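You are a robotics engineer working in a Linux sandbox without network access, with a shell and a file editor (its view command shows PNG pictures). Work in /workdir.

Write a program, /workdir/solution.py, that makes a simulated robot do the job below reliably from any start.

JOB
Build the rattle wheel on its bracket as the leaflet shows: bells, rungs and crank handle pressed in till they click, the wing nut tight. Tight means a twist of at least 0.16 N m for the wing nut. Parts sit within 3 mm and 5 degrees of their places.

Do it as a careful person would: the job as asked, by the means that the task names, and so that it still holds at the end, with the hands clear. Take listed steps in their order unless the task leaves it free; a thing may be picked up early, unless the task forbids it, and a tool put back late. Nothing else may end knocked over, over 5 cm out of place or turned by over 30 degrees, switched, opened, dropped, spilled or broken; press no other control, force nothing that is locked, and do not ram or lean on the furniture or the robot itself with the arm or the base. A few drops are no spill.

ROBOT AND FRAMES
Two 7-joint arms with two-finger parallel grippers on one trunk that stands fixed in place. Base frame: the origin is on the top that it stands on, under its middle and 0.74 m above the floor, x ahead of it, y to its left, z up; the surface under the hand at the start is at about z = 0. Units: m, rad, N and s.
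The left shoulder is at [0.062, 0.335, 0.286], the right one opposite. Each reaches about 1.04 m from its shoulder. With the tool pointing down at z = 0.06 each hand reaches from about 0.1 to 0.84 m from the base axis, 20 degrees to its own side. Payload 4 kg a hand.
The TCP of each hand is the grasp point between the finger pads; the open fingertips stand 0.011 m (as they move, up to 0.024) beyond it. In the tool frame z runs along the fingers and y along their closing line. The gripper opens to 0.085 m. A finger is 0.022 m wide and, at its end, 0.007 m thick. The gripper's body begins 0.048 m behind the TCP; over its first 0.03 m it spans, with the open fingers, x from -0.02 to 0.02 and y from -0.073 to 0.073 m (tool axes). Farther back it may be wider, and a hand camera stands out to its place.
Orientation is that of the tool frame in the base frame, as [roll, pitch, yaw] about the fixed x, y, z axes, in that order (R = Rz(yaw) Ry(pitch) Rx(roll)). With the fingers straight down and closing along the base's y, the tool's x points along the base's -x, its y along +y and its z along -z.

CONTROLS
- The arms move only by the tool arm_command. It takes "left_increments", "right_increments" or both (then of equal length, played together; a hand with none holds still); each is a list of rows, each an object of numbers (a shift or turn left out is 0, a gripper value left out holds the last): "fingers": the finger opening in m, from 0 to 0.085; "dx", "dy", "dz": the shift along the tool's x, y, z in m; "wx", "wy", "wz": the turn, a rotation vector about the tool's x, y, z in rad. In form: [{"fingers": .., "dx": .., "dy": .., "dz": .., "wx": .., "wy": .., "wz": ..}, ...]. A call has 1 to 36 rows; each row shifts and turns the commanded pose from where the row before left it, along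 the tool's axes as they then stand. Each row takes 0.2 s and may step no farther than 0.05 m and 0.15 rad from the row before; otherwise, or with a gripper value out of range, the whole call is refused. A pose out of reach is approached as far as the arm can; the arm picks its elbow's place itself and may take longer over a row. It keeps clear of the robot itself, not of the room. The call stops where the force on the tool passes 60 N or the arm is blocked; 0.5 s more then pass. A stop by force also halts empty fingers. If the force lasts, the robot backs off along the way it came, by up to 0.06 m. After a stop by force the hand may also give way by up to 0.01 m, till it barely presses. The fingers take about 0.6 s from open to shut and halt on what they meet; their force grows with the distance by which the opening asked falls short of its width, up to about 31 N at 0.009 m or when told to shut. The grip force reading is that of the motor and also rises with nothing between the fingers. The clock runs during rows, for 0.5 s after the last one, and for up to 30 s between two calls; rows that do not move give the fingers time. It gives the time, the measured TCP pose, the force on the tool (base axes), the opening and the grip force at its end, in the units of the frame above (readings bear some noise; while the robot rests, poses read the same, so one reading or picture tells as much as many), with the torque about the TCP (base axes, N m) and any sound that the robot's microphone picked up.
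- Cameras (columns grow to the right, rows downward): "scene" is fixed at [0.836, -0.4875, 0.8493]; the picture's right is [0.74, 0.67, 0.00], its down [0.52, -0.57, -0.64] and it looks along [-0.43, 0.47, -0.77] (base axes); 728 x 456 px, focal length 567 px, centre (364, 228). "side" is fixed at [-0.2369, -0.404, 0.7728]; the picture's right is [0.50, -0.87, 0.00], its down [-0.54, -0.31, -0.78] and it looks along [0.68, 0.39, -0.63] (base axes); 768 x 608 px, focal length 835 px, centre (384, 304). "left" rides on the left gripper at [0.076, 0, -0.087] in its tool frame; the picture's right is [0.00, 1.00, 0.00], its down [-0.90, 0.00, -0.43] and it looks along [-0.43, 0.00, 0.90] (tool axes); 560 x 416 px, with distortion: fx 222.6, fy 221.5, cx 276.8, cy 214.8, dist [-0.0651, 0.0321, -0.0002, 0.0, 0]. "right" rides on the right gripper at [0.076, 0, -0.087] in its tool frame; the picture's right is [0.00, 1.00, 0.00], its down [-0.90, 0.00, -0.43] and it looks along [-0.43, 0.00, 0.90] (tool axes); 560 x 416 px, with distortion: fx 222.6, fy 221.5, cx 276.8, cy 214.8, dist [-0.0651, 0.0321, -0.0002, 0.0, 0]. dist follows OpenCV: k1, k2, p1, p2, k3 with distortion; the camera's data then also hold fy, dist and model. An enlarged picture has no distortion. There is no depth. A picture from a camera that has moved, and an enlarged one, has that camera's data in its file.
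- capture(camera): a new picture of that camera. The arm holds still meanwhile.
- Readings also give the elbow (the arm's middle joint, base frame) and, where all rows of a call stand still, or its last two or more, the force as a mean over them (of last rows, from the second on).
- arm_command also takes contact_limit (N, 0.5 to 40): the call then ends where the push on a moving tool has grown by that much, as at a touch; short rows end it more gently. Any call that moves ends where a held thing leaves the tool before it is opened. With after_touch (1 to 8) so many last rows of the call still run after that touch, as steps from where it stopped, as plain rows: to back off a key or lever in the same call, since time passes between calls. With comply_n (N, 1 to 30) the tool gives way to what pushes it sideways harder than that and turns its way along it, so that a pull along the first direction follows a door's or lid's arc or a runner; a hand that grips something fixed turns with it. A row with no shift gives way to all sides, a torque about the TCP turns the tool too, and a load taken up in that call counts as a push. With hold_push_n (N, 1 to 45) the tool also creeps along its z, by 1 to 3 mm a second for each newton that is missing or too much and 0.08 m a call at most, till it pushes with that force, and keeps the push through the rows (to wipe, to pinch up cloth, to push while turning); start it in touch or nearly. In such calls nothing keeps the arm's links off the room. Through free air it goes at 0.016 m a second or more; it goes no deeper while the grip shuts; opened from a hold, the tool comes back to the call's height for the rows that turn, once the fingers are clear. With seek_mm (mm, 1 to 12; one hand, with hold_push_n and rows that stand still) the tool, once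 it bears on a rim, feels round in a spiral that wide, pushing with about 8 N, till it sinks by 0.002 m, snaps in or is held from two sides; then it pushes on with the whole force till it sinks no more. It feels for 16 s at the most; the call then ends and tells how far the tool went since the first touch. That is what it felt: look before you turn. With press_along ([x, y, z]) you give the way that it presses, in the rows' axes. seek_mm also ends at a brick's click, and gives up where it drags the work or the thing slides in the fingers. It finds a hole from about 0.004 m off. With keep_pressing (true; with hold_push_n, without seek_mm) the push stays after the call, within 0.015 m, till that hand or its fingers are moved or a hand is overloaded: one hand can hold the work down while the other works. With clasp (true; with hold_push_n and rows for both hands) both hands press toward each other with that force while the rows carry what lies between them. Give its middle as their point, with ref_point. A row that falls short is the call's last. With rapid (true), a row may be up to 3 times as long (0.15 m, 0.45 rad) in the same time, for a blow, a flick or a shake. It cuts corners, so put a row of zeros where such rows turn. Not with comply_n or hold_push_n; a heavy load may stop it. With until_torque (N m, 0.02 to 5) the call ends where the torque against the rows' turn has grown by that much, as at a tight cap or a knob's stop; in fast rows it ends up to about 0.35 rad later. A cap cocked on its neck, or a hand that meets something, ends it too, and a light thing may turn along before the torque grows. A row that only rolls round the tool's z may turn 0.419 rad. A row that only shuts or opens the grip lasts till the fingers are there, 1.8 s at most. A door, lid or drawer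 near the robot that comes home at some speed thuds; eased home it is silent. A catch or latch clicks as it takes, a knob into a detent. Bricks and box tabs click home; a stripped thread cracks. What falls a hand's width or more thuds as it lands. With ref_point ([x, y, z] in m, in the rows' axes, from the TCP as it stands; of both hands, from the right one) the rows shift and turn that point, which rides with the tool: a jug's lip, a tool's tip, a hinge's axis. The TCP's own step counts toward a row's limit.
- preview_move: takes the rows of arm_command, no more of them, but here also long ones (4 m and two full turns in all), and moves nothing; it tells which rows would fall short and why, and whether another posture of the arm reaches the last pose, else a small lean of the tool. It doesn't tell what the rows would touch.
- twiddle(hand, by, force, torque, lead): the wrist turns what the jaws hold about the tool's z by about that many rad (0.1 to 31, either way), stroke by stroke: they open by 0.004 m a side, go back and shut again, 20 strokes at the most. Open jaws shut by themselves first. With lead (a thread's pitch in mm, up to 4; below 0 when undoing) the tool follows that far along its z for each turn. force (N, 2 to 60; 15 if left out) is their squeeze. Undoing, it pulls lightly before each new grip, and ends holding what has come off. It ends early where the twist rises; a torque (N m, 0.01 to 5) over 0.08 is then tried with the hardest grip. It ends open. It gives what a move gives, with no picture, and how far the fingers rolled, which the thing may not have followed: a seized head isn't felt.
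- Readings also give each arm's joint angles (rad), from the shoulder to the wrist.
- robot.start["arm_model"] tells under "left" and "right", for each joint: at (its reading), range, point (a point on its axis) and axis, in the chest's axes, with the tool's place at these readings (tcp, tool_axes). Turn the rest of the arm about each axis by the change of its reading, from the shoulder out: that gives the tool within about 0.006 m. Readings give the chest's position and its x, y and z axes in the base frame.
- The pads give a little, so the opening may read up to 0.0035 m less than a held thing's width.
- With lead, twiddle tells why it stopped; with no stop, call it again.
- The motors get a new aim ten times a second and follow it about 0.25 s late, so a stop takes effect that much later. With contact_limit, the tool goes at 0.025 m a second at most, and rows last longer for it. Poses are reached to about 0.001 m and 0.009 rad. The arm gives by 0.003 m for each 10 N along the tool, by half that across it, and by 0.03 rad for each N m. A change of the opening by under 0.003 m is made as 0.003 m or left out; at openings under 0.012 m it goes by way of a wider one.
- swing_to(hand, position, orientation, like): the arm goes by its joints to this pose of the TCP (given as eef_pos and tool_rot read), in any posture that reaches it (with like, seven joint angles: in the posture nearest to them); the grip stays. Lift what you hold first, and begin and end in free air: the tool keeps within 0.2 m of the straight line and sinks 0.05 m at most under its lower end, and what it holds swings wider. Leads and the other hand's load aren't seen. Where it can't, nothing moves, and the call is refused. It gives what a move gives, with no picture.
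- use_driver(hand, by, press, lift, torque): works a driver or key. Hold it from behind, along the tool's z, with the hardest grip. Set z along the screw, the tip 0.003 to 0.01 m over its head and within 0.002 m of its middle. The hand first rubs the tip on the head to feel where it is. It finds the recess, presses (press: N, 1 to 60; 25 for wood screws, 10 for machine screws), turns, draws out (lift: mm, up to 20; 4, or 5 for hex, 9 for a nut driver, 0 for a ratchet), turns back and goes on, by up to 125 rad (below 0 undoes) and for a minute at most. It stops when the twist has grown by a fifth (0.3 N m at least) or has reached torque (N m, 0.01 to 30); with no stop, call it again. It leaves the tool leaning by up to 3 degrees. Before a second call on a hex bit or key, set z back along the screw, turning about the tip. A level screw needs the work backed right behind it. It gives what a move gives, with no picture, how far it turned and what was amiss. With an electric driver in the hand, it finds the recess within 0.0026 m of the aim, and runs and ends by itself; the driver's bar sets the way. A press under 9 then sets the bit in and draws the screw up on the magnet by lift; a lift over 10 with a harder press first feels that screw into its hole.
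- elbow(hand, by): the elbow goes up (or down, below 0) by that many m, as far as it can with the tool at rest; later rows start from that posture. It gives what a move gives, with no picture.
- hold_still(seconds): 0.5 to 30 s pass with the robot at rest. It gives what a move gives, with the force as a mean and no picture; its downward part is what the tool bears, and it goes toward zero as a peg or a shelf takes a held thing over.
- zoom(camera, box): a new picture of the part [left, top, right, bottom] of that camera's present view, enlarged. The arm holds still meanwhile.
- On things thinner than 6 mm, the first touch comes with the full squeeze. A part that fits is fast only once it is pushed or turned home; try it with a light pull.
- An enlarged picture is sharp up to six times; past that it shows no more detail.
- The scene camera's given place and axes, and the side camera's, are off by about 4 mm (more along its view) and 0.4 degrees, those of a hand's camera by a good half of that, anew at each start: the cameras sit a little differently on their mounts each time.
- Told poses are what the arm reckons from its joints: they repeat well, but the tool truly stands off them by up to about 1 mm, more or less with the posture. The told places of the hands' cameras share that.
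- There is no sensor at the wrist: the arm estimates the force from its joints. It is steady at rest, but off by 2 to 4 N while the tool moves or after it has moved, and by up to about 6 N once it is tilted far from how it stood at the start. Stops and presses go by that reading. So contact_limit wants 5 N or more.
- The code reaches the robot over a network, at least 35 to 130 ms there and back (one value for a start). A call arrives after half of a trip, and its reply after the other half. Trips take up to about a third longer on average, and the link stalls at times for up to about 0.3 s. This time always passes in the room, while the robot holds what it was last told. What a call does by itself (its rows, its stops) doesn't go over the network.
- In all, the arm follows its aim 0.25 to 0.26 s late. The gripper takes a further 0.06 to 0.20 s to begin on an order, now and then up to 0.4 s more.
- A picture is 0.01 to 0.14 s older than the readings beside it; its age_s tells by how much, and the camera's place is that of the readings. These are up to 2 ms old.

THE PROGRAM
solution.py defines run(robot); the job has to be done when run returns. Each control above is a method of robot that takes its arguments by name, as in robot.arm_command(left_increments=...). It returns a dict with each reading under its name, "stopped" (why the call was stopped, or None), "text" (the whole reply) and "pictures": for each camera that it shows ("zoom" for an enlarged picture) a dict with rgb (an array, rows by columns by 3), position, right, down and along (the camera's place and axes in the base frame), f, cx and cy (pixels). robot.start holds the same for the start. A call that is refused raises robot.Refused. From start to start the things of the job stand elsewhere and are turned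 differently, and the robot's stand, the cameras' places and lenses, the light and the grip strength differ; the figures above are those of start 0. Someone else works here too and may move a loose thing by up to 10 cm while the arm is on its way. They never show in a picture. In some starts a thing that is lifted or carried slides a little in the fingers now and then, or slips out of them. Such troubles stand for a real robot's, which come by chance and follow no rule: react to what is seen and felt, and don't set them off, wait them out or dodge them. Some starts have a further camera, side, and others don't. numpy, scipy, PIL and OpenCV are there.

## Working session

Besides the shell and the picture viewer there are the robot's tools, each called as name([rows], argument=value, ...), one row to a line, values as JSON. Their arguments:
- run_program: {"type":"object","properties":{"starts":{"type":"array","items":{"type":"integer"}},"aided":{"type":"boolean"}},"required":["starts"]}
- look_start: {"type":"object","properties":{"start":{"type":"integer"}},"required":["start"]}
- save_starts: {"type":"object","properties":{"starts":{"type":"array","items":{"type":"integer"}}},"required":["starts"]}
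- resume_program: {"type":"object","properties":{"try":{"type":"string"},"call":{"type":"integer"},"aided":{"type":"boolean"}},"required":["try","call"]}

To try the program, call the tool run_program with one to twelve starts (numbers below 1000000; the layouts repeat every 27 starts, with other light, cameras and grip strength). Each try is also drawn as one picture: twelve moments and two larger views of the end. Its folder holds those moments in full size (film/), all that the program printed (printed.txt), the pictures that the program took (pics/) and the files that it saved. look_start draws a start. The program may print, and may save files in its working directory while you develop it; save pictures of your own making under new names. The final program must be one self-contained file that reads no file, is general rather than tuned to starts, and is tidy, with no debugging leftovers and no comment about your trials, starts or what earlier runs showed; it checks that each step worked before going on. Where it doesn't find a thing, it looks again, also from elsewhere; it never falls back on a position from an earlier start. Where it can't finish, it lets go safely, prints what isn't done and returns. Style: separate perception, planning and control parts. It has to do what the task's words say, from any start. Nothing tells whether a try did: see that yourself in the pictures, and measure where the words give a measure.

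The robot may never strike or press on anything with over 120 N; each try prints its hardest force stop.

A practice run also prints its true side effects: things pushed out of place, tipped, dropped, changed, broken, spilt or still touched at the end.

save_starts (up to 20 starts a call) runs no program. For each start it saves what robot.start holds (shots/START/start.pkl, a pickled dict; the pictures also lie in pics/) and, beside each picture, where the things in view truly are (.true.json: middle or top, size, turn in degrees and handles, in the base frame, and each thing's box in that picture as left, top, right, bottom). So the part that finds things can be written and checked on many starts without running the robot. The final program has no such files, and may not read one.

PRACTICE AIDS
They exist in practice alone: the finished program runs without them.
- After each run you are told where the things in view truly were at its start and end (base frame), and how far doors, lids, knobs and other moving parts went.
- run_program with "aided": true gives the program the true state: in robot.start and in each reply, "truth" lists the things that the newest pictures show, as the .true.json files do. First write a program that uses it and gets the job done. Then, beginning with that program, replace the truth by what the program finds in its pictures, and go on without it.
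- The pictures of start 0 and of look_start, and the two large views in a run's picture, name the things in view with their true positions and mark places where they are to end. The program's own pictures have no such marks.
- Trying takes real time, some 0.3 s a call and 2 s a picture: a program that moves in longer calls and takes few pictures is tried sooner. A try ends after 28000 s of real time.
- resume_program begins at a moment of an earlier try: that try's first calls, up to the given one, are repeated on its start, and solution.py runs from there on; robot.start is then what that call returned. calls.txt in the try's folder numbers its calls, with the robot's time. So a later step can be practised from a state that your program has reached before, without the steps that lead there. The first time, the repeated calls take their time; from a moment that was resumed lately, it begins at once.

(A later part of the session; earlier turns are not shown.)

```bash
cd /workdir && cut -c1-230 runs/011_start2/out.txt | head -150
```

```text
    find holder [('0.69', '(545.8 -55.9 0.0 y-6.3 l0.0)')] ['0.69', '0.01', '-0.00']  10.2s
    find bracket [('0.80', '(394.5 11.6 0.0 y90.7 l0.0)')] ['0.78', '0.36', '0.34']  2.0s
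    find hub disc [('0.94', '(255.0 -127.1 0.0 y32.2 l0.0)')] ['0.94', '-0.05', '-0.13']  0.8s
    find cover disc [('0.92', '(205.9 32.9 0.0 y2.6 l0.0)')] ['0.92', '0.33', '-0.04']  0.8s
    find leaflet [('0.57', '(456.0 318.0 0.0 y-2.3 l0.0)')] ['0.56', '0.06', '0.03']  5.3s
  #1 22s l (332.2 445.3 430.2 h-100 t0.2) n12  F[0.3, -0.2, 0.4] Tz0.10 g85.1 q3 0.32 q7 2.14  
  #2 24s r (559.7 -61.1 159.3 h160 t0.0) n9  F[0.3, -2.1, 0.1] Tz0.13 g85.1 q3 -0.72 q7 1.92  
    locate holder pic[1] (551.0 -52.6 3.5 y-5.8 l0.0) sup 0.85 n776 d[4.9 3.8 3.5 0.  0.  0.5]
    fit holder pic[1] (551.2 -52.7 3.4 y-5.9 l0.4) sup 0.87 n777 d[ 0.2 -0.1 -0.1 -0.2 -0.4 -0.1]
  #4 28s r (551.0 -30.3 149.2 h90 t-18.1) n12  F[-0.6, 1.2, -0.6] Tz0.05 g85.1 q3 -0.30 q7 0.71  
    locate holder pic[2] (551.8 -49.9 3.6 y-5.9 l0.0) sup 0.86 n792 d[ 0.5  2.8  3.6  0.   0.  -0.1]
    fit holder pic[2] (551.9 -50.2 3.4 y-5.9 l0.4) sup 0.87 n791 d[ 0.1 -0.3 -0.3 -0.3 -0.2 -0. ]
  #6 32s r (488.4 -86.6 126.7 h30 t30.2) n15  F[1.8, 0.1, -1.0] Tz0.19 g85.1 q3 -0.01 q7 -0.08  
    locate holder pic[3] (551.0 -50.8 3.7 y-5.7 l0.0) sup 0.86 n760 d[-0.7 -1.   3.7  0.   0.   0.2]
    fit holder pic[3] (551.0 -50.9 3.7 y-5.7 l0.3) sup 0.86 n760 d[-0.  -0.   0.  -0.2  0.1 -0. ]
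  #8 34s r (538.1 -58.2 130.0 h30 t0.3) n5  F[-1.6, -1.2, -0.9] Tz0.11 g85.1 q3 -0.10 q7 -0.05  
    locate holder pic[4] (553.1 -50.6 3.8 y-5.8 l0.0) sup 0.87 n802 d[ 2.   0.5  3.8  0.   0.  -0.1]
    fit holder pic[4] (553.0 -50.7 3.6 y-5.8 l0.4) sup 0.88 n802 d[-0.1 -0.1 -0.2 -0.3  0.2  0. ]
  #10 37s r (499.5 -18.8 145.6 h-30 t22.0) n12  F[0.4, -2.3, -1.1] Tz0.21 g85.1 q3 0.44 q7 -1.37  
    locate holder pic[5] (552.8 -50.8 4.2 y-5.9 l0.0) sup 0.86 n785 d[-0.2 -0.2  4.2  0.   0.  -0.1]
    fit holder pic[5] (552.8 -50.7 4.3 y-5.9 l0.1) sup 0.86 n785 d[-0.1  0.   0.   0.   0.1  0. ]
  #12 40s r (555.6 -36.6 139.9 h-100 t0.2) n13  F[1.2, 0.8, 1.9] Tz0.07 g85.1 q3 0.52 q7 -2.01  
    locate holder pic[6] (552.9 -53.8 3.7 y-5.8 l0.0) sup 0.86 n773 d[ 0.4 -3.   3.7  0.   0.   0.1]
    fit holder pic[6] (552.9 -53.8 3.7 y-5.8 l0.1) sup 0.86 n773 d[ 0.   0.   0.   0.1 -0.  -0. ]
    mount [-2.01  1.07  3.05] [ 3.88 -0.1   0.53] (552.4 -52.0 0.4 y-5.9 l0.1) (0.8330940802588673,)
  #14 43s r (393.9 11.6 185.9 h-44 t0.2) n9  F[1.2, 0.2, 0.3] Tz0.03 g85.1 q3 0.30 q7 -1.42  
    locate bracket pic[7] (400.0 14.7 0.4 y90.2 l0.0) sup 0.80 n280 d[ 3.  -5.5 -0.   0.   0.  -0.5]
    locate bracket pic[7] (400.1 14.7 0.3 y-90.1 l0.0) sup 0.63 n280 d[-3.   5.6 -0.1  0.   0.  -0.7]
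  #16 44s r (399.8 14.3 162.6 h-44 t0.0) n2  F[0.5, -0.8, -0.8] Tz0.19 g85.1 q3 0.29 q7 -1.40  
  #18 48s r (399.8 14.5 162.7 h76 t-0.3) n16  F[0.8, -1.5, 0.6] Tz0.14 g85.1 q3 -0.26 q7 0.39  
    fit axle pic[8, 9] (400.5 14.5 0.3 y90.2 l0.0) sup 0.82 n712 d[-0.2 -0.5 -0.1  0.   0.   0. ]
    plan cost 0.98 right pick (495.0 -121.5 48.5 h69 t0.0) place (400.5 14.5 92.4 h90 t0.0)
  #20 51s r (495.0 -121.3 93.8 h69 t0.2) n9  F[-0.3, 0.5, -1.1] Tz0.12 g32.3 q3 -0.21 q7 0.62  
    locate spacer pic[10] (494.8 -120.8 20.4 y-5.9 l0.0) sup 0.79 n294 d[-0.3  0.7  0.   0.   0.   0. ]
  #22 52s r (494.8 -121.2 75.1 h69 t0.2) n3  F[0.4, 0.8, -0.2] Tz0.18 g32.3 q3 -0.20 q7 0.61  
  #23 54s r (494.7 -121.0 48.1 h69 t-0.1) n6 contact=8 F[-0.2, 0.0, -0.2] Tz0.19 g32.3 q3 -0.18 q7 0.59  
  #24 55s r (494.7 -121.1 47.9 h69 t-0.1) n1  F[-0.2, 0.0, 0.0] Tz0.18 g20.0 q3 -0.18 q7 0.59  
    fit spacer pic[11] (494.0 -122.7 18.0 y-5.9 l1.4) sup 0.69 n381 d[-0.6 -1.9 -2.4 -1.3  0.4  0. ]
      in hand, expected (494.8 -120.9 20.4 y-5.9 l0.0)
      truth axle spacer [ 494. -121.   27.] yaw -96.0 tilt 0
  #26 59s r (400.5 14.6 162.1 h90 t-0.4) n15  F[0.0, 0.6, -0.4] Tz0.14 g20.0 q3 -0.30 q7 0.60  
    fit spacer pic[12] (400.5 12.6 132.4 y14.8 l2.0) sup 0.67 n383 d[-0.6 -2.  -2.3 -1.7  0.5 -0. ]
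      in hand, expected (400.5 14.8 134.6 y14.8 l0.2)
      truth axle spacer [400.  14. 141.] yaw -75.0 tilt 0
  #28 60s r (400.6 14.6 162.3 h90 t-0.2) n2  F[0.1, 0.5, -0.4] Tz0.13 g20.0 q3 -0.30 q7 0.60  
  #29 61s r (400.6 14.6 162.3 h90 t-0.2) n2  F[0.2, 0.6, -0.4] Tz0.13 g20.0 q3 -0.30 q7 0.60  
  #30 62s r (401.4 13.7 162.6 h90 t-0.2) n2  F[-0.4, 0.4, -1.1] Tz0.15 g20.0 q3 -0.30 q7 0.61  
  #31 63s r (400.8 14.4 148.7 h90 t-0.4) n15 contact=7 F[-1.2, -0.1, 0.5] Tz0.23 g20.0 q3 -0.30 q7 0.60 stopped in row 5 (right hand): the force on the tool changed by as much as was asked; the commanded pose now l 
  #32 64s r (401.1 14.5 148.6 h90 t-0.1) n4  F[-3.3, 1.1, 2.3] Tz0.19 g20.0 q3 -0.30 q7 0.61  
  #33 66s r (400.4 14.2 148.6 h90 t0.3) n4  F[-0.9, 2.3, 2.2] Tz0.18 g20.0 q3 -0.30 q7 0.60  
  #34 68s r (400.6 14.2 148.6 h90 t0.0) n4  F[-1.9, 0.2, 3.6] Tz0.13 g20.0 q3 -0.30 q7 0.60  
  #35 69s r (400.3 14.2 148.6 h90 t0.3) n4  F[-0.9, 2.7, 1.5] Tz0.17 g20.0 q3 -0.30 q7 0.60  
  #36 70s r (400.5 14.2 148.5 h90 t-0.2) n4  F[-0.8, -0.9, 3.2] Tz0.13 g20.0 q3 -0.30 q7 0.60  
  #37 72s r (400.6 14.2 148.5 h90 t0.3) n4  F[-1.3, 1.7, 2.9] Tz0.13 g20.0 q3 -0.30 q7 0.61  
  #38 73s r (401.2 14.8 148.6 h90 t-0.2) n4  F[-3.3, 0.0, 3.8] Tz0.12 g20.0 q3 -0.30 q7 0.61  
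  #39 74s r (400.5 14.4 148.2 h90 t0.3) n4  F[0.0, 1.3, 4.5] Tz0.15 g20.0 q3 -0.30 q7 0.60  
  #40 76s r (400.8 15.4 148.5 h90 t-0.2) n4  F[-1.4, -1.1, 4.8] Tz0.12 g20.0 q3 -0.30 q7 0.60  
  #41 77s r (400.8 14.3 148.6 h90 t0.3) n4  F[-0.5, 2.4, 3.5] Tz0.10 g20.0 q3 -0.31 q7 0.60  
  #42 78s r (400.0 14.5 148.2 h90 t-0.2) n4  F[-0.5, -1.1, 3.9] Tz0.12 g20.0 q3 -0.30 q7 0.60  
  #43 80s r (401.1 14.7 148.4 h90 t0.1) n4  F[-2.1, 1.1, 3.0] Tz0.09 g20.0 q3 -0.31 q7 0.60  
  #44 81s r (401.1 14.7 148.3 h90 t0.0) n4  F[-2.4, 0.3, 3.7] Tz0.07 g20.0 q3 -0.31 q7 0.60  
  #45 82s r (400.2 14.4 148.1 h90 t0.3) n4  F[0.9, 1.9, 2.0] Tz-0.02 g20.0 q3 -0.30 q7 0.60  
  #46 84s r (400.5 14.5 145.9 h90 t-0.2) n4  F[0.3, 0.3, -0.5] Tz0.01 g20.0 q3 -0.30 q7 0.60  
  #47 86s r (401.0 15.0 92.0 h90 t-0.1) n11 contact=7 F[-1.1, -0.6, -0.4] Tz0.15 g20.0 q3 -0.28 q7 0.57  
  #48 87s r (401.1 14.9 91.8 h90 t-0.2) n1  F[-0.9, -0.8, -0.4] Tz0.14 g31.7 q3 -0.28 q7 0.57  
  #49 90s r (400.5 13.7 168.8 h91 t0.3) n9  F[-0.7, -0.1, -1.2] Tz0.11 g31.7 q3 -0.33 q7 0.62  
    fit spacer pic[13] (400.6 14.8 15.2 y0.0 l0.0) sup 0.80 n175 d[ 0.1  0.3 -1.   0.   0.   0. ]
== done spacer on the axle call 50 left 15 t 89.8 real 94
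    plan cost 0.68 right pick (255.0 -127.1 59.8 h92 t0.0) place (400.5 14.5 90.1 h90 t0.0)
  #51 92s r (254.7 -127.6 103.5 h92 t0.5) n7  F[0.0, 0.7, -0.4] Tz0.10 g37.6 q3 -0.34 q7 0.56  
    locate hub disc pic[14] (261.0 -124.4 -0.5 y32.8 l0.0) sup 0.95 n426 d[ 6.5 -0.9 -0.5  0.   0.   0.6]
    plan cost 0.49 right pick (261.0 -124.4 59.3 h93 t0.0) place (400.5 14.5 90.1 h90 t0.0)
  #53 94s r (261.0 -123.8 103.5 h93 t0.2) n2  F[-1.0, 0.7, -1.2] Tz0.10 g37.6 q3 -0.35 q7 0.59  
    locate hub disc pic[15] (260.7 -124.1 -0.4 y152.8 l0.0) sup 0.95 n431 d[ 0.4 -0.2  0.2  0.   0.  -0.1]
  #55 95s r (260.3 -124.1 85.1 h93 t0.2) n3  F[-1.3, 0.5, -0.8] Tz0.17 g37.6 q3 -0.32 q7 0.55  
  #56 97s r (260.5 -123.8 59.2 h93 t-0.2) n6 contact=8 F[0.5, -0.9, 0.6] Tz0.18 g37.6 q3 -0.25 q7 0.49  
  #57 98s r (260.3 -124.0 59.3 h93 t-0.2) n1  F[0.3, -0.7, 0.8] Tz0.18 g25.3 q3 -0.25 q7 0.49  
    fit hub disc pic[16] (260.4 -124.2 -0.2 y152.8 l0.3) sup 0.92 n292 d[-0.1  0.1  0.1 -0.3 -0.2  0.1]
      in hand, expected (260.4 -124.1 -0.4 y152.8 l0.0)
      truth hub disc [ 260. -124.   29.] yaw -57.0 tilt 0
  #59 102s r (400.2 14.8 195.6 h91 t0.0) n16  F[-0.1, -0.5, -0.8] Tz0.06 g25.3 q3 -0.35 q7 0.61  
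    fit hub disc pic[17] (400.7 14.9 136.1 y150.4 l0.6) sup 0.92 n292 d[-0.1  0.   0.2 -0.3 -0.2  0.1]
      in hand, expected (400.7 15.0 135.9 y150.3 l0.4)
      truth hub disc [400.  15. 165.] yaw -60.0 tilt 0
  #61 102s r (399.9 14.5 194.9 h90 t-0.4) n2  F[0.1, 0.0, -1.0] Tz0.06 g25.3 q3 -0.35 q7 0.61  
  #62 104s r (399.9 14.4 194.6 h91 t-0.4) n2  F[0.2, 0.0, -0.7] Tz0.06 g25.3 q3 -0.35 q7 0.61  
  #63 104s r (399.9 14.5 194.6 h91 t-0.4) n2  F[0.2, 0.0, -0.7] Tz0.05 g25.3 q3 -0.35 q7 0.61  
  #64 106s r (400.1 14.9 179.8 h91 t-0.4) n22 contact=7 F[0.7, 0.2, -1.4] Tz0.14 g25.3 q3 -0.35 q7 0.61 stopped in row 5 (right hand): the force on the tool changed by as much as was asked; the commanded pose now l 
  #65 108s r (400.7 14.8 177.4 h91 t-0.4) n4  F[0.6, 0.1, -1.3] Tz0.18 g25.3 q3 -0.34 q7 0.61  
  #66 112s r (400.6 15.2 89.2 h90 t0.0) n18 contact=7 F[-0.6, 0.5, 3.2] Tz0.10 g25.3 q3 -0.30 q7 0.55  
  #67 112s r (401.0 14.5 87.6 h90 t0.0) n1  F[-0.3, 1.1, 0.5] Tz0.09 g38.4 q3 -0.30 q7 0.55  
  #68 115s r (400.9 14.4 168.8 h90 t0.2) n8  F[0.4, -0.2, -0.7] Tz0.04 g38.4 q3 -0.35 q7 0.60  
    locate hub disc pic[18] (401.3 14.7 30.2 y150.9 l0.0) sup 0.95 n571 d[-0.6 -0.6 -0.1  0.   0.   1.1]
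== done hub disc on the axle call 69 left 14 t 114.8 real 122
    plan cost 1.57 right pick (500.0 -72.7 57.1 h84 t10.0) place (424.8 1.7 78.9 h151 t10.0) 1.1s
    plan cost 1.57 right pick (500.0 -72.7 57.1 h84 t10.0) place (424.8 1.7 78.9 h151 t10.0) 1.1s
  #70 119s r (500.0 -80.9 100.4 h84 t10.0) n6  F[0.7, -0.6, -0.6] Tz0.05 g32.3 q3 -0.38 q7 0.90  
    locate bell pic[19] (499.9 -71.6 20.4 y-5.9 l0.0) sup 0.86 n177 d[-0.2  0.1  0.   0.   0.   0. ]
  #72 120s r (498.6 -76.6 82.3 h84 t10.0) n3  F[0.9, -0.8, -1.8] Tz0.08 g32.3 q3 -0.37 q7 0.89  
  #73 122s r (500.8 -72.6 57.0 h84 t10.0) n6 contact=8 F[-0.5, -0.7, -0.3] Tz0.11 g32.3 q3 -0.35 q7 0.87  
  #74 123s r (500.8 -72.7 57.0 h84 t10.0) n1  F[-0.5, -0.7, -0.1] Tz0.11 g20.0 q3 -0.35 q7 0.87  
    fit bell pic[20] (501.0 -71.2 21.0 y-5.9 l1.1) sup 0.79 n248 d[-0.   0.6  0.6  1.1 -0.   0. ]
      in hand, expected (501.0 -71.8 20.4 y-5.9 l0.0)
      truth brass bell [500. -71.  34.] yaw -96.0 tilt 0
  #76 128s r (425.1 1.8 94.2 h151 t9.8) n19  F[-1.9, 0.0, -0.3] Tz0.23 g20.0 q3 -0.69 q7 1.63  
    locate hub disc pic[21] (400.8 14.7 29.6 y151.0 l0.0) sup 0.92 n449 d[ 0.4  0.3 -0.6  0.   0.   0. ]
    fit bell pic[22] (424.3 2.3 57.7 y61.1 l0.2) sup 0.56 n247 d[-0.   0.1  0.1  0.4 -0.   0. ]
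      in hand, expected (424.4 2.2 57.6 y61.1 l0.2)
      truth brass bell [424.   3.  72.] yaw -29.0 tilt 0
  #79 129s r (424.6 1.3 89.1 h151 t9.8) n2  F[-1.8, 0.7, -0.3] Tz0.15 g20.0 q3 -0.68 q7 1.63  
  #80 130s r (424.3 1.8 89.5 h151 t10.1) n2  F[-2.0, 0.8, -0.1] Tz0.12 g20.0 q3 -0.69 q7 1.63  
  #81 131s r (424.3 1.8 89.6 h151 t10.1) n2  F[-2.1, 0.8, 0.0] Tz0.11 g20.0 q3 -0.69 q7 1.63  
  #82 133s r (424.7 2.4 79.7 h151 t10.1) n4 contact=7 F[-2.4, 0.9, 0.8] Tz0.09 g20.0 q3 -0.68 q7 1.63 stopped in row 4 (right hand): the force on the tool changed by as much as was asked; the commanded pose now l 
  #83 134s r (425.2 3.5 78.9 h151 t10.0) n4 hold_pu=15 F[-4.6, -0.7, 14.9] Tz0.09 g20.0 q3 -0.68 q7 1.63  
  #84 135s r (425.2 3.4 78.9 h151 t10.1) n1  F[-2.3, 0.5, 0.5] Tz0.06 g32.3 q3 -0.68 q7 1.63  
  #85 137s r (424.8 1.8 95.8 h151 t10.1) n4  F[-2.2, -0.3, -1.5] Tz-0.02 g32.3 q3 -0.69 q7 1.63  
  #86 141s r (423.6 1.8 99.4 h148 t0.4) n15  F[-0.2, 0.1, -0.7] Tz0.07 g0.0 q3 -0.60 q7 1.43  
  #87 142s r (424.5 1.9 95.5 h148 t0.4) n3 contact=7 F[0.7, 0.1, 0.2] Tz0.14 g0.0 q3 -0.60 q7 1.42 stopped in row 3 (right hand): the force on the tool changed by as much as was asked; the commanded pose now l 
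  #88 143s r (425.7 3.7 94.1 h148 t-0.6) n4 hold_pu=28 F[-1.4, -3.3, 24.7] Tz0.17 g0.0 q3 -0.59 q7 1.42  ['heard: snap']
  #89 144s r (424.2 2.0 97.2 h148 t-0.2) n3  F[0.5, 0.4, -1.1] Tz0.09 g0.0 q3 -0.60 q7 1.42  
== done bell 1 pressed in call 89 left 13 t 144.4 real 157
    plan cost 1.74 right pick (549.8 -77.8 57.1 h84 t10.0) place (377.3 27.7 78.3 h-29 t10.0) 1.0s
    plan cost 1.74 right pick (549.8 -77.8 57.1 h84 t10.0) place (377.3 27.7 78.3 h-29 t10.0) 1.0s
  #90 150s r (546.8 -87.7 85.9 h84 t9.8) n17  F[-0.6, 0.5, 0.4] Tz0.10 g32.0 q3 -0.41 q7 0.92  
    locate bell pic[23] (549.8 -76.8 20.4 y-5.9 l0.0) sup 0.83 n206 d[-0.1  0.1  0.   0.   0.   0. ]
  #92 151s r (549.7 -82.4 82.6 h84 t9.8) n2  F[0.0, -0.1, 0.5] Tz0.13 g32.0 q3 -0.40 q7 0.92  
  #93 153s r (549.6 -77.9 56.6 h84 t9.8) n6 contact=8 F[0.3, 0.8, 1.6] Tz0.09 g32.0 q3 -0.39 q7 0.91  
  #94 154s r (550.3 -77.8 57.8 h84 t10.3) n1  F[0.2, 0.2, 1.9] Tz0.03 g20.0 q3 -0.39 q7 0.91  
    fit bell pic[24] (550.5 -76.2 20.9 y-5.9 l1.0) sup 0.80 n247 d[-0.   0.7  0.5  1.   0.   0. ]
      in hand, expected (550.4 -76.9 20.4 y-5.9 l0.0)
      truth brass bell [550. -77.  34.] yaw -96.0 tilt 0
  #96 160s r (377.7 27.9 94.5 h-29 t10.3) n25  F[0.4, -0.9, 1.3] Tz0.20 g19.2 q3 0.31 q7 -1.41  
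    locate hub disc pic[25] (400.1 15.2 30.0 y154.1 l0.0) sup 0.95 n502 d[ 0.9 -0.1  0.4  0.   0.   3.1] 0.5s
    fit bell pic[26] (377.9 28.0 57.4 y-119.0 l3.0) sup 0.59 n215 d[-0.2 -0.7  0.3 -2.9 -0.  -0. ]
      in hand, expected (378.5 27.5 57.1 y-119.0 l0.1)
      truth brass bell [378.  27.  71.] yaw 136.0 tilt 0
  #99 162s r (375.3 26.5 90.5 h-29 t10.3) n2  F[1.2, -0.3, 1.7] Tz0.14 g19.2 q3 0.31 q7 -1.41  
  #100 163s r (376.1 27.5 90.3 h-29 t10.3) n2  F[0.7, -0.4, 1.3] Tz0.16 g19.2 q3 0.31 q7 -1.41  
  #101 164s r (376.1 27.5 90.4 h-29 t10.3) n2  F[0.7, -0.3, 1.4] Tz0.16 g19.2 q3 0.31 q7 -1.41  
  #102 165s r (376.1 27.4 80.7 h-29 t10.3) n4 contact=7 F[0.1, -1.0, 0.7] Tz0.08 g19.2 q3 0.30 q7 -1.41 stopped in row 4 (right hand): the force on the tool changed by as much as was asked; the commanded pose now l 
  #103 166s r (377.3 28.3 79.3 h-29 t10.5) n4 hold_pu=15 F[-1.2, -2.7, 14.6] Tz0.05 g19.2 q3 0.31 q7 -1.42  ['heard: snap']
  #104 168s r (377.0 28.1 79.4 h-29 t10.5) n1  F[1.0, -1.1, -0.7] Tz0.09 g32.0 q3 0.31 q7 -1.42  
== done bell 2 pressed in call 104 left 12 t 168.0 real 185
    plan cost 0.28 right pick (510.4 27.7 73.7 h-6 t0.0) place (380.9 -24.4 102.3 h49 t0.0) 0.6s
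    plan cost 0.28 right pick (510.4 27.7 73.7 h-6 t0.0) place (380.9 -24.4 102.3 h49 t0.0) 0.6s
  #105 172s r (509.6 26.0 110.0 h-6 t-0.2) n13  F[0.5, 0.4, -0.6] Tz0.03 g24.0 q3 0.10 q7 -0.71  
    locate rung pic[27] (510.9 27.8 5.4 y-5.9 l0.0) sup 0.92 n184 d[0.5 0.2 0.  0.  0.  0. ]
  #107 174s r (510.8 27.5 99.7 h-6 t-0.2) n2  F[0.1, 0.1, 0.1] Tz0.15 g24.0 q3 0.10 q7 -0.71  
  #108 175s r (511.3 27.9 74.3 h-6 t-0.1) n6 contact=8 F[0.8, -0.7, -0.4] Tz0.13 g24.0 q3 0.10 q7 -0.70  
  #109 176s r (511.2 27.9 74.1 h-6 t0.4) n1  F[0.5, -1.0, -0.7] Tz0.14 g12.0 q3 0.10 q7 -0.71  
```

```bash
cd /workdir && cut -c1-230 runs/011_start2/out.txt | tail -n +151
```

```text
    fit rung pic[28] (511.6 27.6 2.3 y-5.9 l3.6) sup 0.67 n303 d[ 0.7  0.1 -3.1  0.  -3.6  0. ]
      in hand, expected (510.9 27.5 5.4 y-5.9 l0.0)
      truth spool rung [511.  28.  38.] yaw -96.0 tilt 0
  #111 180s r (380.6 -24.3 118.9 h50 t0.4) n16  F[0.3, -0.2, 1.5] Tz0.26 g12.0 q3 -0.15 q7 -0.01  
    locate hub disc pic[29] (400.5 14.6 29.9 y150.2 l0.0) sup 0.92 n659 d[-0.6  0.4 -0.1  0.   0.  -3.9] 0.6s
    fit rung pic[30] (380.4 -25.2 48.6 y49.3 l1.0) sup 0.77 n300 d[-0.4 -0.  -1.6  0.  -1.1 -0. ]
      in hand, expected (380.7 -24.9 50.2 y49.3 l0.1)
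      truth spool rung [380. -24.  83.] yaw -41.0 tilt 0
  #114 182s r (378.5 -23.6 113.7 h50 t0.4) n2  F[0.8, 0.3, 1.2] Tz0.16 g12.0 q3 -0.15 q7 -0.01  
  #115 183s r (378.6 -23.5 113.8 h50 t0.4) n2  F[0.9, 0.3, 1.2] Tz0.16 g12.0 q3 -0.15 q7 -0.01  
  #116 184s r (378.6 -23.5 113.8 h49 t0.4) n2  F[1.0, 0.4, 0.9] Tz0.16 g12.0 q3 -0.15 q7 -0.02  
  #117 185s r (379.3 -22.7 102.6 h49 t0.5) n4 contact=7 F[-0.1, -1.0, 7.2] Tz0.12 g12.0 q3 -0.14 q7 -0.02  
  #118 187s r (379.7 -23.2 101.6 h49 t0.5) n4 hold_pu=15 F[-1.8, -3.7, 16.0] Tz0.13 g12.0 q3 -0.14 q7 -0.02  ['heard: snap']
  #119 188s r (379.3 -23.1 102.3 h49 t0.4) n1  F[0.8, -0.2, 0.8] Tz0.10 g24.3 q3 -0.14 q7 -0.02  
== done rung 1 pressed in call 119 left 11 t 188.4 real 207
    plan cost 0.18 right pick (505.3 -22.1 73.7 h39 t0.0) place (422.3 52.8 102.2 h60 t0.0) 0.6s
    plan cost 0.18 right pick (505.3 -22.1 73.7 h39 t0.0) place (422.3 52.8 102.2 h60 t0.0) 0.6s
  #120 192s r (504.8 -21.8 111.7 h39 t0.4) n10  F[-0.2, -0.1, -1.4] Tz0.05 g24.3 q3 -0.10 q7 0.02  
    locate rung pic[31] (505.7 -21.7 5.4 y-5.9 l0.0) sup 0.98 n185 d[0.4 0.4 0.  0.  0.  0. ]
  #122 193s r (505.0 -22.2 100.1 h39 t-0.2) n2  F[-0.3, -0.6, -1.7] Tz0.11 g24.3 q3 -0.10 q7 0.02  
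  #123 195s r (505.0 -21.8 73.3 h39 t-0.2) n6 contact=8 F[0.2, -0.5, -1.4] Tz0.02 g24.3 q3 -0.09 q7 0.02  
  #124 196s r (506.2 -21.5 73.2 h39 t-0.3) n1  F[-0.3, 0.0, -0.8] Tz-0.05 g12.0 q3 -0.09 q7 0.01  
    fit rung pic[32] (506.2 -21.9 1.8 y-5.9 l2.7) sup 0.60 n300 d[ 0.1  0.2 -3.6  1.9 -1.9 -0. ]
      in hand, expected (506.1 -22.1 5.4 y-5.9 l0.0)
      truth spool rung [506. -22.  37.] yaw -96.0 tilt 0
  #126 200s r (422.2 54.1 117.0 h60 t-0.6) n14  F[-0.5, 0.1, -0.4] Tz0.09 g12.0 q3 -0.19 q7 0.11  
    locate hub disc pic[33] (401.2 15.1 30.1 y151.6 l0.0) sup 0.93 n279 d[-0.4 -0.8  0.1  0.   0.   1.4] 1.0s
    fit rung pic[34] (422.4 53.0 47.8 y15.3 l0.4) sup 0.81 n295 d[ 0.  -0.1 -1.4  0.4 -0.4  0. ]
      in hand, expected (422.3 53.1 49.2 y15.3 l0.3)
      truth spool rung [422.  54.  81.] yaw -75.0 tilt 1
  #129 202s r (422.1 54.2 112.7 h60 t-0.6) n2  F[-0.3, 0.3, -0.3] Tz0.12 g12.0 q3 -0.19 q7 0.11  
  #130 203s r (421.4 55.0 113.1 h60 t-0.6) n2  F[-0.5, -0.2, -0.3] Tz0.06 g12.0 q3 -0.19 q7 0.11  
  #131 204s r (422.2 54.2 112.9 h60 t0.6) n2  F[-0.3, -0.9, -0.6] Tz0.11 g12.0 q3 -0.19 q7 0.11  
  #132 205s r (422.2 53.7 103.2 h60 t0.6) n4 contact=7 F[-0.6, -1.6, -0.4] Tz0.08 g12.0 q3 -0.19 q7 0.11 stopped in row 4 (right hand): the force on the tool changed by as much as was asked; the commanded pose now l 
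  #133 207s r (422.6 53.8 101.3 h60 t0.3) n4 hold_pu=15 F[-2.7, -5.6, 14.6] Tz0.09 g12.0 q3 -0.19 q7 0.11  ['heard: snap']
  #134 208s r (422.4 53.6 101.4 h60 t0.3) n1  F[0.1, -1.2, -1.0] Tz0.10 g24.3 q3 -0.19 q7 0.11  
== done rung 2 pressed in call 134 left 10 t 208.1 real 230
    plan cost 0.38 right pick (560.1 22.6 73.7 h84 t0.0) place (424.2 -22.4 102.4 h92 t0.0)
    plan cost 0.38 right pick (560.1 22.6 73.7 h84 t0.0) place (424.2 -22.4 102.4 h92 t0.0)
  #135 212s r (559.3 22.9 109.7 h84 t-0.2) n10  F[0.0, 0.1, 1.0] Tz0.08 g24.3 q3 -0.29 q7 0.70  
    locate rung pic[35] (560.8 23.1 5.4 y-5.9 l0.0) sup 0.95 n185 d[0.7 0.6 0.  0.  0.  0. ]
  #137 213s r (561.1 23.2 100.7 h84 t0.3) n2  F[0.1, -0.8, -0.7] Tz0.03 g24.3 q3 -0.29 q7 0.71  
  #138 214s r (561.1 22.9 73.5 h84 t-0.2) n6 contact=8 F[-1.0, -0.3, 1.5] Tz0.12 g24.3 q3 -0.28 q7 0.70  
  #139 215s r (561.0 22.9 73.4 h84 t-0.2) n1  F[-1.0, -0.4, 1.6] Tz0.13 g12.0 q3 -0.28 q7 0.70  
    fit rung pic[36] (560.7 21.4 -3.7 y-5.9 l7.3) sup 0.58 n300 d[-0.2 -1.6 -9.1  7.3  0.   0. ]
      in hand, expected (561.1 23.0 5.4 y-5.9 l0.0)
      truth spool rung [560.  23.  37.] yaw -96.0 tilt 1
  #141 219s r (424.5 -22.7 117.9 h92 t0.0) n16  F[-0.7, -0.3, -0.8] Tz0.15 g12.0 q3 -0.35 q7 0.67  
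    locate hub disc pic[37] (400.6 14.6 30.0 y150.5 l0.0) sup 0.88 n680 d[ 0.2  0.7 -0.   0.   0.  -1. ] 0.8s
    fit rung pic[38] (425.0 -25.1 44.7 y1.6 l2.4) sup 0.75 n300 d[ 0.  -2.8 -5.2  2.3  0.   0. ]
      in hand, expected (424.9 -22.3 49.9 y1.6 l0.3)
      truth spool rung [424. -23.  82.] yaw -89.0 tilt 0
  #144 221s r (422.2 -23.5 112.0 h92 t0.0) n2  F[0.1, 0.0, -0.4] Tz0.23 g12.0 q3 -0.35 q7 0.66  
  #145 222s r (422.7 -23.5 113.2 h92 t-0.4) n2  F[1.0, 0.2, -0.8] Tz0.04 g12.0 q3 -0.35 q7 0.67  
  #146 224s r (422.6 -22.8 103.0 h92 t-0.4) n4 contact=7 F[0.8, 1.9, 1.0] Tz0.05 g12.0 q3 -0.34 q7 0.66 stopped in row 4 (right hand): the force on the tool changed by as much as was asked; the commanded pose now l 
  #147 225s r (424.0 -21.7 101.6 h92 t-0.1) n4 hold_pu=15 F[-0.2, 1.3, 12.7] Tz-0.01 g12.0 q3 -0.34 q7 0.66  ['heard: snap']
  #148 226s r (424.1 -22.0 101.8 h92 t0.0) n1  F[0.9, 1.3, -0.3] Tz-0.03 g24.3 q3 -0.34 q7 0.66  
== done rung 3 pressed in call 148 left 9 t 226.4 real 252
    plan cost 0.36 right pick (555.0 -27.2 73.7 h84 t0.0) place (378.3 52.5 102.3 h91 t0.0)
    plan cost 0.36 right pick (555.0 -27.2 73.7 h84 t0.0) place (378.3 52.5 102.3 h91 t0.0)
  #149 230s r (554.5 -29.4 111.3 h84 t-0.4) n10  F[0.2, -0.8, -0.6] Tz-0.06 g24.3 q3 -0.30 q7 0.74  
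    locate rung pic[39] (555.3 -26.8 5.4 y-5.9 l0.0) sup 0.93 n183 d[0.3 0.4 0.  0.  0.  0. ]
  #151 231s r (554.6 -26.8 98.9 h84 t0.1) n2  F[0.1, -1.0, -1.7] Tz0.15 g24.3 q3 -0.30 q7 0.74  
  #152 233s r (555.5 -27.1 73.5 h84 t0.1) n6 contact=8 F[-0.5, 1.1, -1.4] Tz0.08 g24.3 q3 -0.29 q7 0.74  
  #153 234s r (554.8 -26.8 73.6 h84 t-0.3) n1  F[-0.4, 1.2, -1.0] Tz0.09 g12.0 q3 -0.29 q7 0.73  
    fit rung pic[40] (555.2 -26.5 3.4 y-5.9 l2.4) sup 0.57 n298 d[ 0.   0.3 -2.   2.4  0.   0. ]
      in hand, expected (555.2 -26.8 5.4 y-5.9 l0.0)
      truth spool rung [555. -27.  37.] yaw -96.0 tilt 0
  #155 238s r (377.7 52.4 116.8 h91 t-0.6) n18  F[-0.2, -0.7, -1.0] Tz0.12 g12.0 q3 -0.34 q7 0.47  
    locate hub disc pic[41] (400.7 15.4 30.2 y152.7 l0.0) sup 0.88 n428 d[ 0.3 -0.7  0.2  0.   0.   2.1] 1.2s
    fit rung pic[42] (378.5 51.5 47.1 y0.5 l0.7) sup 0.81 n295 d[ 0.1 -0.8 -1.5  0.7  0.  -0. ]
      in hand, expected (378.4 52.3 48.6 y0.5 l0.3)
      truth spool rung [378.  52.  81.] yaw -90.0 tilt 1
  #158 240s r (376.4 52.0 112.9 h91 t-0.5) n2  F[0.4, -0.4, -1.1] Tz0.17 g12.0 q3 -0.34 q7 0.47  
  #159 241s r (376.5 52.1 113.0 h91 t-0.6) n2  F[0.3, -0.3, -1.2] Tz0.19 g12.0 q3 -0.34 q7 0.47  
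  #160 242s r (376.5 52.0 113.0 h91 t-0.6) n2  F[0.4, -0.4, -1.2] Tz0.18 g12.0 q3 -0.34 q7 0.47  
  #161 244s r (377.0 52.2 102.9 h91 t-0.7) n4 contact=7 F[-0.2, 0.2, 0.6] Tz0.15 g12.0 q3 -0.33 q7 0.46 stopped in row 4 (right hand): the force on the tool changed by as much as was asked; the commanded pose now l 
  #162 245s r (377.7 53.0 101.6 h91 t0.8) n4 hold_pu=15 F[0.0, -1.4, 13.7] Tz0.15 g12.0 q3 -0.34 q7 0.46  ['heard: snap']
  #163 247s r (377.4 52.8 101.5 h91 t0.6) n1  F[-0.3, 0.1, -0.3] Tz0.17 g24.3 q3 -0.34 q7 0.46  
== done rung 4 pressed in call 163 left 8 t 246.8 real 275
    plan cost 0.37 right pick (609.8 17.4 73.7 h69 t0.0) place (444.7 17.4 102.5 h33 t0.0)
    plan cost 0.37 right pick (609.8 17.4 73.7 h69 t0.0) place (444.7 17.4 102.5 h33 t0.0)
  #164 251s r (608.2 17.1 108.4 h69 t-0.8) n13  F[-1.5, -0.5, 0.1] Tz0.02 g24.3 q3 -0.23 q7 0.54  
    locate rung pic[43] (610.2 17.6 5.4 y-5.9 l0.0) sup 0.95 n185 d[0.3 0.2 0.  0.  0.  0. ]
  #166 252s r (610.3 18.0 100.2 h70 t0.4) n2  F[-1.0, -0.7, -0.2] Tz0.18 g24.3 q3 -0.24 q7 0.55  
  #167 253s r (610.4 17.7 73.3 h69 t0.3) n6 contact=8 F[-0.7, -0.8, 1.1] Tz0.19 g24.3 q3 -0.23 q7 0.54  
  #168 255s r (610.5 17.7 73.4 h69 t0.3) n1  F[-0.7, -0.6, 1.1] Tz0.17 g12.0 q3 -0.23 q7 0.54  
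    fit rung pic[44] (610.0 16.1 0.3 y-5.9 l3.1) sup 0.59 n306 d[-0.3 -1.4 -5.1  3.  -0.8 -0. ]
      in hand, expected (610.4 17.5 5.4 y-5.9 l0.0)
      truth spool rung [610.  18.  37.] yaw -96.0 tilt 0
  #170 259s r (445.2 17.6 117.5 h33 t0.5) n17  F[-0.7, -1.1, 0.9] Tz0.14 g12.0 q3 -0.10 q7 -0.23  
    locate hub disc pic[45] (397.5 13.5 29.0 y152.8 l0.0) sup 0.63 n394 d[ 2.   3.2 -1.2  0.   0.   0.1] 1.0s
    fit rung pic[46] (443.6 16.2 45.1 y-42.2 l2.1) sup 0.77 n304 d[-0.5 -2.  -4.4  1.9 -0.5  0. ]
      in hand, expected (445.2 17.3 49.5 y-42.2 l0.2)
      truth spool rung [444.  18.  81.] yaw -132.0 tilt 0
  #173 261s r (441.8 15.8 111.5 h33 t0.4) n2  F[0.5, -0.8, 0.4] Tz0.06 g12.0 q3 -0.10 q7 -0.23  
  #174 262s r (441.4 15.9 111.5 h33 t0.5) n2  F[0.6, -0.6, 0.5] Tz0.07 g12.0 q3 -0.10 q7 -0.23  
  #175 263s r (442.0 15.5 111.9 h33 t0.4) n2  F[0.7, -0.9, 0.1] Tz0.02 g12.0 q3 -0.10 q7 -0.22  
  #176 264s r (441.9 16.1 110.0 h33 t0.4) n4 contact=7 F[0.8, -0.4, 0.6] Tz-0.05 g12.0 q3 -0.10 q7 -0.22 stopped in row 3 (right hand): the force on the tool changed by as much as was asked; the commanded pose now l 
Traceback (most recent call last):
  File "solution.py", line 1653, in run
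    else: _real_run(_Proxy(robot))
          ~~~~~~~~~^^^^^^^^^^^^^^^
  File "solution.py", line 1549, in run
    job.work()
    ~~~~~~~~^^
  File "solution.py", line 1542, in work
    self.steps[0][1]()
    ~~~~~~~~~~~~~~~~^^
  File "solution.py", line 1529, in mount_rung
    self.press_in(RUNG)
    ~~~~~~~~~~~~~^^^^^^
  File "solution.py", line 1502, in press_in
    raise Setback(f'the {shape.name} missed its place')
<run_path>.Setback: the rung missed its place
```

```bash
cd /workdir && cut -c1-230 runs/011_start4/out.txt | sed -n '20,200p'; cat runs/011_start4/printed.txt; tail -5 runs/011_start4/calls.txt
```

```text
    locate holder pic[5] (562.8 -52.2 1.2 y-174.6 l0.0) sup 0.88 n762 d[ 0.1 -2.   1.2  0.   0.  -0.1]
    fit holder pic[5] (562.9 -52.2 1.1 y-174.5 l0.3) sup 0.88 n766 d[-0.1  0.  -0.1  0.1  0.3  0. ]
  #12 41s r (565.9 -37.7 140.2 h-101 t0.3) n13  F[3.0, 0.5, 0.8] Tz0.08 g85.3 q3 0.49 q7 -2.02  
    locate holder pic[6] (565.0 -51.7 2.1 y-174.5 l0.0) sup 0.87 n801 d[-2.3 -0.2  2.1  0.   0.   0. ]
    fit holder pic[6] (565.1 -51.6 2.0 y-174.5 l0.2) sup 0.86 n802 d[-0.1 -0.1 -0.2 -0.1  0.1  0. ]
    mount [ 1.66 -0.08  2.44] [ 0.89  1.01 -1.15] (564.9 -53.4 -0.4 y-174.4 l0.1) (0.840457422633889,)
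  #14 46s r (696.7 -26.2 188.0 h26 t10.2) n19  F[3.3, -0.5, 1.9] Tz-0.01 g85.3 q3 0.01 q7 0.01  
    locate bracket pic[7] (698.6 -15.8 -0.6 y-90.3 l0.0) sup 0.80 n278 d[-6.7 -3.7 -0.2  0.   0.  -0.6]
    locate bracket pic[7] (699.8 -15.4 -0.6 y90.8 l0.0) sup 0.64 n279 d[ 7.1  2.6 -0.2  0.   0.   0.5]
  #16 48s r (697.3 -18.3 163.4 h56 t10.1) n5  F[3.0, -0.7, 1.4] Tz0.07 g85.3 q3 -0.14 q7 0.54  
  #18 50s r (696.4 -15.2 163.5 h-4 t10.0) n9  F[1.4, -0.1, 0.2] Tz0.15 g85.3 q3 0.15 q7 -0.53  
    fit axle pic[8, 9] (699.6 -15.1 -0.6 y-90.3 l0.0) sup 0.84 n989 d[-0.7  1.  -0.   0.   0.   0. ]
    plan cost 1.89 right pick (606.8 25.4 49.3 h51 t10.0) place (698.8 -15.5 93.1 h30 t10.0) 0.6s
  #20 54s r (601.7 19.1 94.1 h51 t10.3) n11  F[1.4, -0.2, 1.0] Tz0.02 g31.6 q3 -0.15 q7 0.29  
    locate spacer pic[10] (607.1 26.2 19.6 y-174.4 l0.0) sup 0.84 n291 d[ 0.2 -0.1  0.   0.   0.   0. ]
  #22 55s r (603.5 21.9 74.5 h51 t10.3) n3  F[3.2, 2.4, 1.7] Tz0.19 g31.6 q3 -0.14 q7 0.29  
  #23 57s r (607.0 25.6 49.0 h51 t9.7) n6 contact=8 F[1.1, -1.1, -0.5] Tz0.18 g31.6 q3 -0.14 q7 0.28  
  #24 58s r (607.1 25.3 48.8 h51 t9.7) n1  F[1.0, -0.9, -0.2] Tz0.17 g19.5 q3 -0.14 q7 0.28  
    fit spacer pic[11] (606.8 25.1 18.0 y-174.5 l1.5) sup 0.72 n325 d[ 0.9  0.6 -1.6  1.1 -1.1  0. ]
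      in hand, expected (607.6 25.8 19.6 y-174.4 l0.0)
      truth axle spacer [608.  26.  27.] yaw 95.0 tilt 0
  #26 62s r (699.0 -15.7 162.9 h30 t9.5) n13  F[3.0, 1.5, 1.3] Tz0.00 g19.5 q3 -0.04 q7 0.06  
    fit spacer pic[12] (698.6 -15.8 132.1 y164.9 l1.7) sup 0.73 n325 d[ 0.9  0.6 -1.6  1.1 -1.1 -0. ]
      in hand, expected (699.6 -15.4 133.7 y164.9 l0.2)
      truth axle spacer [700. -15. 141.] yaw 75.0 tilt 0
  #28 63s r (699.1 -15.6 163.3 h30 t9.5) n2  F[3.0, 1.5, 1.2] Tz0.00 g19.5 q3 -0.04 q7 0.06  
  #29 66s r (699.0 -15.6 94.0 h30 t9.5) n15 contact=7 F[3.3, 1.1, 1.8] Tz0.06 g19.5 q3 -0.04 q7 0.06  
  #30 67s r (699.0 -15.6 93.9 h30 t9.5) n1  F[3.3, 1.2, 1.8] Tz0.06 g31.6 q3 -0.04 q7 0.06  
  #31 70s r (696.3 -16.6 170.5 h27 t10.1) n9  F[1.2, 0.5, 1.7] Tz0.08 g31.6 q3 -0.02 q7 -0.00  
    fit spacer pic[13] (700.1 -15.2 14.7 y0.0 l0.0) sup 0.88 n166 d[ 0.5 -0.1 -0.7  0.   0.   0. ]
== done spacer on the axle call 32 left 15 t 69.8 real 74
    plan cost 2.65 right pick (803.7 80.1 62.1 h32 t30.0) place (693.0 -18.8 91.5 h30 t30.0)
  #33 72s r (784.1 68.4 101.5 h32 t29.8) n5  F[2.5, 0.0, 1.5] Tz0.13 g38.4 q3 -0.06 q7 0.07  
    locate hub disc pic[14] (807.1 90.9 -0.8 y2.3 l0.0) sup 0.97 n331 d[-2.8  6.8 -0.8  0.   0.   0. ]
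    plan cost 2.67 right pick (800.7 86.8 61.3 h32 t30.0) place (693.0 -18.8 91.5 h30 t30.0)
  #35 73s r (782.1 74.4 100.9 h32 t29.9) n2  F[2.0, 1.5, 1.7] Tz0.08 g38.4 q3 -0.06 q7 0.06  
    locate hub disc pic[15] (807.3 90.7 -0.8 y122.3 l0.0) sup 0.96 n318 d[-0.3 -0.1 -0.   0.   0.   0. ]
  #37 74s r (790.0 80.1 83.6 h32 t29.9) n3  F[1.7, 1.7, 2.7] Tz0.15 g38.4 q3 -0.06 q7 0.06  
  #38 76s r (801.6 86.8 62.0 h32 t29.9) n6 contact=8 F[-1.0, 1.9, 3.7] Tz-0.17 g38.4 q3 -0.06 q7 0.07  
  #39 77s r (801.2 86.4 61.5 h32 t30.4) n1  F[-1.1, 1.4, 2.8] Tz-0.05 g25.7 q3 -0.06 q7 0.07  
    fit hub disc pic[16] (807.1 90.3 -0.8 y122.3 l0.0) sup 0.97 n312 d[ 0.   0.4  0.1  0.  -0.   0. ]
      in hand, expected (807.4 90.4 -0.8 y122.3 l0.0)
      truth hub disc [808.  91.  29.] yaw -88.0 tilt 0
  #41 82s r (692.6 -18.7 197.5 h30 t30.3) n19  F[2.3, 2.2, 0.7] Tz0.11 g25.7 q3 -0.08 q7 0.07  
    fit hub disc pic[17] (698.5 -15.2 135.2 y120.0 l0.2) sup 0.96 n312 d[ 0.   0.5  0.1  0.1 -0.   0. ]
      in hand, expected (698.9 -15.0 135.2 y120.0 l0.1)
      truth hub disc [699. -15. 165.] yaw -90.0 tilt 0
  #43 83s r (693.5 -18.4 196.2 h30 t30.7) n2  F[1.7, 2.5, 2.3] Tz-0.01 g25.7 q3 -0.08 q7 0.07  
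  #44 84s r (692.5 -18.7 197.4 h30 t30.8) n2  F[1.7, 2.0, 1.8] Tz-0.08 g25.7 q3 -0.08 q7 0.07  
  #45 85s r (692.6 -18.7 197.0 h30 t30.3) n2  F[1.3, 1.9, 3.0] Tz-0.01 g25.7 q3 -0.08 q7 0.07  
  #46 90s r (693.0 -19.0 91.3 h30 t30.4) n22 contact=7 F[4.4, 2.7, 5.3] Tz0.18 g25.7 q3 -0.08 q7 0.07  
  #47 91s r (692.4 -19.5 89.0 h30 t30.4) n1  F[-0.3, 1.1, 0.6] Tz-0.07 g38.1 q3 -0.08 q7 0.07  
  #48 94s r (696.1 -17.2 168.3 h26 t10.1) n10  F[1.5, 0.5, 1.2] Tz0.08 g38.1 q3 0.01 q7 0.01  
    locate hub disc pic[18] (699.1 -15.7 29.5 y120.3 l0.0) sup 0.96 n525 d[-0.3  0.8  0.1  0.   0.   0.3]
== done hub disc on the axle call 49 left 14 t 94.4 real 100
    plan cost 4.49 right pick (605.2 -20.4 57.0 h-24 t30.0) place (680.5 12.2 78.9 h-45 t30.0) 1.4s
    plan cost 1.88 right pick (611.3 -23.5 56.3 h-9 t10.0) place (675.0 -27.7 78.2 h26 t10.0) 0.8s
  #50 100s r (698.3 -15.6 115.4 h-15 t10.0) n9  F[1.0, 1.2, 3.5] Tz-0.05 g38.1 q3 0.21 q7 -0.72  
  #51 101s r (698.0 -16.2 100.0 h-15 t10.0) n3  F[3.7, -0.1, 1.3] Tz0.03 g38.1 q3 0.21 q7 -0.72  
  #52 103s r (698.1 -16.1 99.5 h-15 t10.0) n2  F[3.1, 0.9, 1.6] Tz0.01 g38.1 q3 0.21 q7 -0.72  
  #53 104s r (697.7 -15.2 99.3 h-15 t10.0) n2  F[4.1, 2.0, 1.9] Tz-0.09 g38.1 q3 0.21 q7 -0.73  
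  #54 105s r (698.6 -14.9 99.2 h-15 t10.1) n1  F[3.6, 2.5, 1.5] Tz-0.15 g24.8 q3 0.21 q7 -0.73  
  #55 108s r (698.6 -16.4 99.2 h71 t10.0) n14  F[1.9, 1.4, 1.5] Tz0.05 g24.8 q3 -0.23 q7 0.79  
  #56 109s r (698.6 -16.4 99.1 h71 t10.0) n1  F[1.9, 1.1, 1.1] Tz0.05 g38.1 q3 -0.23 q7 0.79  
  #57 110s r (697.9 -15.9 124.2 h71 t10.0) n3  F[2.8, 0.5, 0.4] Tz0.06 g38.1 q3 -0.23 q7 0.79  
    locate hub disc pic[19] (699.3 -15.4 29.5 y-152.6 l0.0) sup 0.94 n479 d[-0.3 -0.2  0.   0.   0.   0.9]
    plan cost 1.95 right pick (611.3 -23.5 56.3 h-9 t10.0) place (675.4 -27.8 78.2 h27 t10.0) 0.9s
  #59 116s r (604.3 -22.4 100.8 h-9 t9.8) n18  F[2.7, 1.1, 2.4] Tz0.08 g31.9 q3 0.20 q7 -0.69  
    locate bell pic[20] (611.8 -23.2 19.6 y-174.4 l0.0) sup 0.89 n191 d[ 0.4 -0.5  0.   0.   0.   0. ]
  #61 118s r (606.6 -22.4 81.6 h-9 t9.8) n3  F[1.0, 0.2, 1.4] Tz0.07 g31.9 q3 0.19 q7 -0.68  
  #62 119s r (611.3 -23.3 56.8 h-9 t9.8) n6 contact=8 F[2.4, 1.6, 1.2] Tz0.04 g31.9 q3 0.19 q7 -0.68  
  #63 120s r (611.3 -23.5 56.7 h-9 t10.2) n1  F[1.3, -0.1, 1.2] Tz0.06 g19.2 q3 0.19 q7 -0.68  
    fit bell pic[21] (611.9 -23.3 20.4 y-174.4 l1.2) sup 0.81 n241 d[-0.2 -0.   0.8  0.3  1.2 -0. ]
      in hand, expected (611.7 -23.4 19.6 y-174.4 l0.0)
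      truth brass bell [612. -23.  34.] yaw 96.0 tilt 0
  #65 124s r (676.0 -28.0 95.0 h27 t10.2) n16  F[2.3, 0.2, 1.7] Tz0.11 g19.2 q3 -0.03 q7 0.01  
    locate hub disc pic[22] (699.5 -15.3 29.6 y-152.7 l0.0) sup 0.93 n463 d[-0.3  0.   0.1  0.   0.  -0. ]
    fit bell pic[23] (676.5 -27.6 58.7 y-137.7 l1.5) sup 0.54 n238 d[-0.2 -0.   0.8  0.4  1.4  0. ]
      in hand, expected (676.3 -27.8 57.9 y-137.7 l0.2)
      truth brass bell [677. -27.  72.] yaw 132.0 tilt 0
  #68 126s r (676.0 -27.9 89.6 h27 t10.2) n2  F[2.8, 0.2, 1.7] Tz0.08 g19.2 q3 -0.03 q7 0.01  
  #69 127s r (676.1 -27.8 89.9 h27 t10.2) n2  F[2.8, 0.2, 1.7] Tz0.09 g19.2 q3 -0.03 q7 0.01  
  #70 129s r (676.2 -26.7 79.4 h27 t10.3) n4 contact=7 F[0.5, -0.3, 6.4] Tz0.08 g19.2 q3 -0.03 q7 0.01  
  #71 130s r (676.1 -26.6 79.2 h27 t10.5) n4 hold_pu=15 F[-1.4, -1.0, 14.3] Tz0.08 g19.2 q3 -0.03 q7 0.01  
  #72 131s r (675.7 -26.8 79.1 h27 t10.5) n1  F[4.1, 0.4, 3.1] Tz0.17 g31.9 q3 -0.03 q7 0.01  
  #73 133s r (676.4 -26.9 93.9 h27 t10.4) n4  F[2.5, 0.1, 0.6] Tz0.17 g31.9 q3 -0.04 q7 0.02  
  #74 137s r (676.1 -27.4 99.2 h26 t-0.4) n15  F[3.8, 0.4, 2.2] Tz0.08 g0.0 q3 -0.02 q7 -0.01  
  #75 138s r (676.3 -27.5 95.1 h26 t-0.4) n3 contact=7 F[1.6, 0.5, 4.3] Tz0.17 g0.0 q3 -0.02 q7 -0.01 stopped in row 3 (right hand): the force on the tool changed by as much as was asked; the commanded pose now l 
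  #76 140s r (677.8 -26.1 94.0 h26 t0.7) n4 hold_pu=28 F[-6.3, -3.9, 25.8] Tz0.18 g0.0 q3 -0.02 q7 -0.01  
  #77 141s r (677.9 -25.7 93.8 h27 t0.6) n4 hold_pu=45 F[-13.8, -6.2, 43.4] Tz0.14 g0.0 q3 -0.02 q7 -0.00  
  #78 142s r (677.8 -26.1 93.9 h27 t0.6) n3  F[-5.0, -2.4, 21.8] Tz-0.01 g0.0 q3 -0.02 q7 0.00  
Traceback (most recent call last):
  File "solution.py", line 1653, in run
    else: _real_run(_Proxy(robot))
          ~~~~~~~~~^^^^^^^^^^^^^^^
  File "solution.py", line 1549, in run
    job.work()
    ~~~~~~~~^^
  File "solution.py", line 1542, in work
    self.steps[0][1]()
    ~~~~~~~~~~~~~~~~^^
  File "solution.py", line 1526, in mount_bell
    self.press_in(BELL)
    ~~~~~~~~~~~~~^^^^^^
  File "solution.py", line 1506, in press_in
    self.thumb_press(part)
    ~~~~~~~~~~~~~~~~^^^^^^
  File "solution.py", line 1523, in thumb_press
    raise Impasse(f'the {part.shape.name} did not click')
<run_path>.Impasse: the bell did not click
Traceback (most recent call last):
<run_path>.Impasse: the bell did not click

['== done hub disc on the axle call 49 left 14 t 94.4 real 100']
74 136.7 s arm_command
75 138.2 s arm_command
76 139.6 s arm_command
77 141.2 s arm_command
78 142.3 s arm_command
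```

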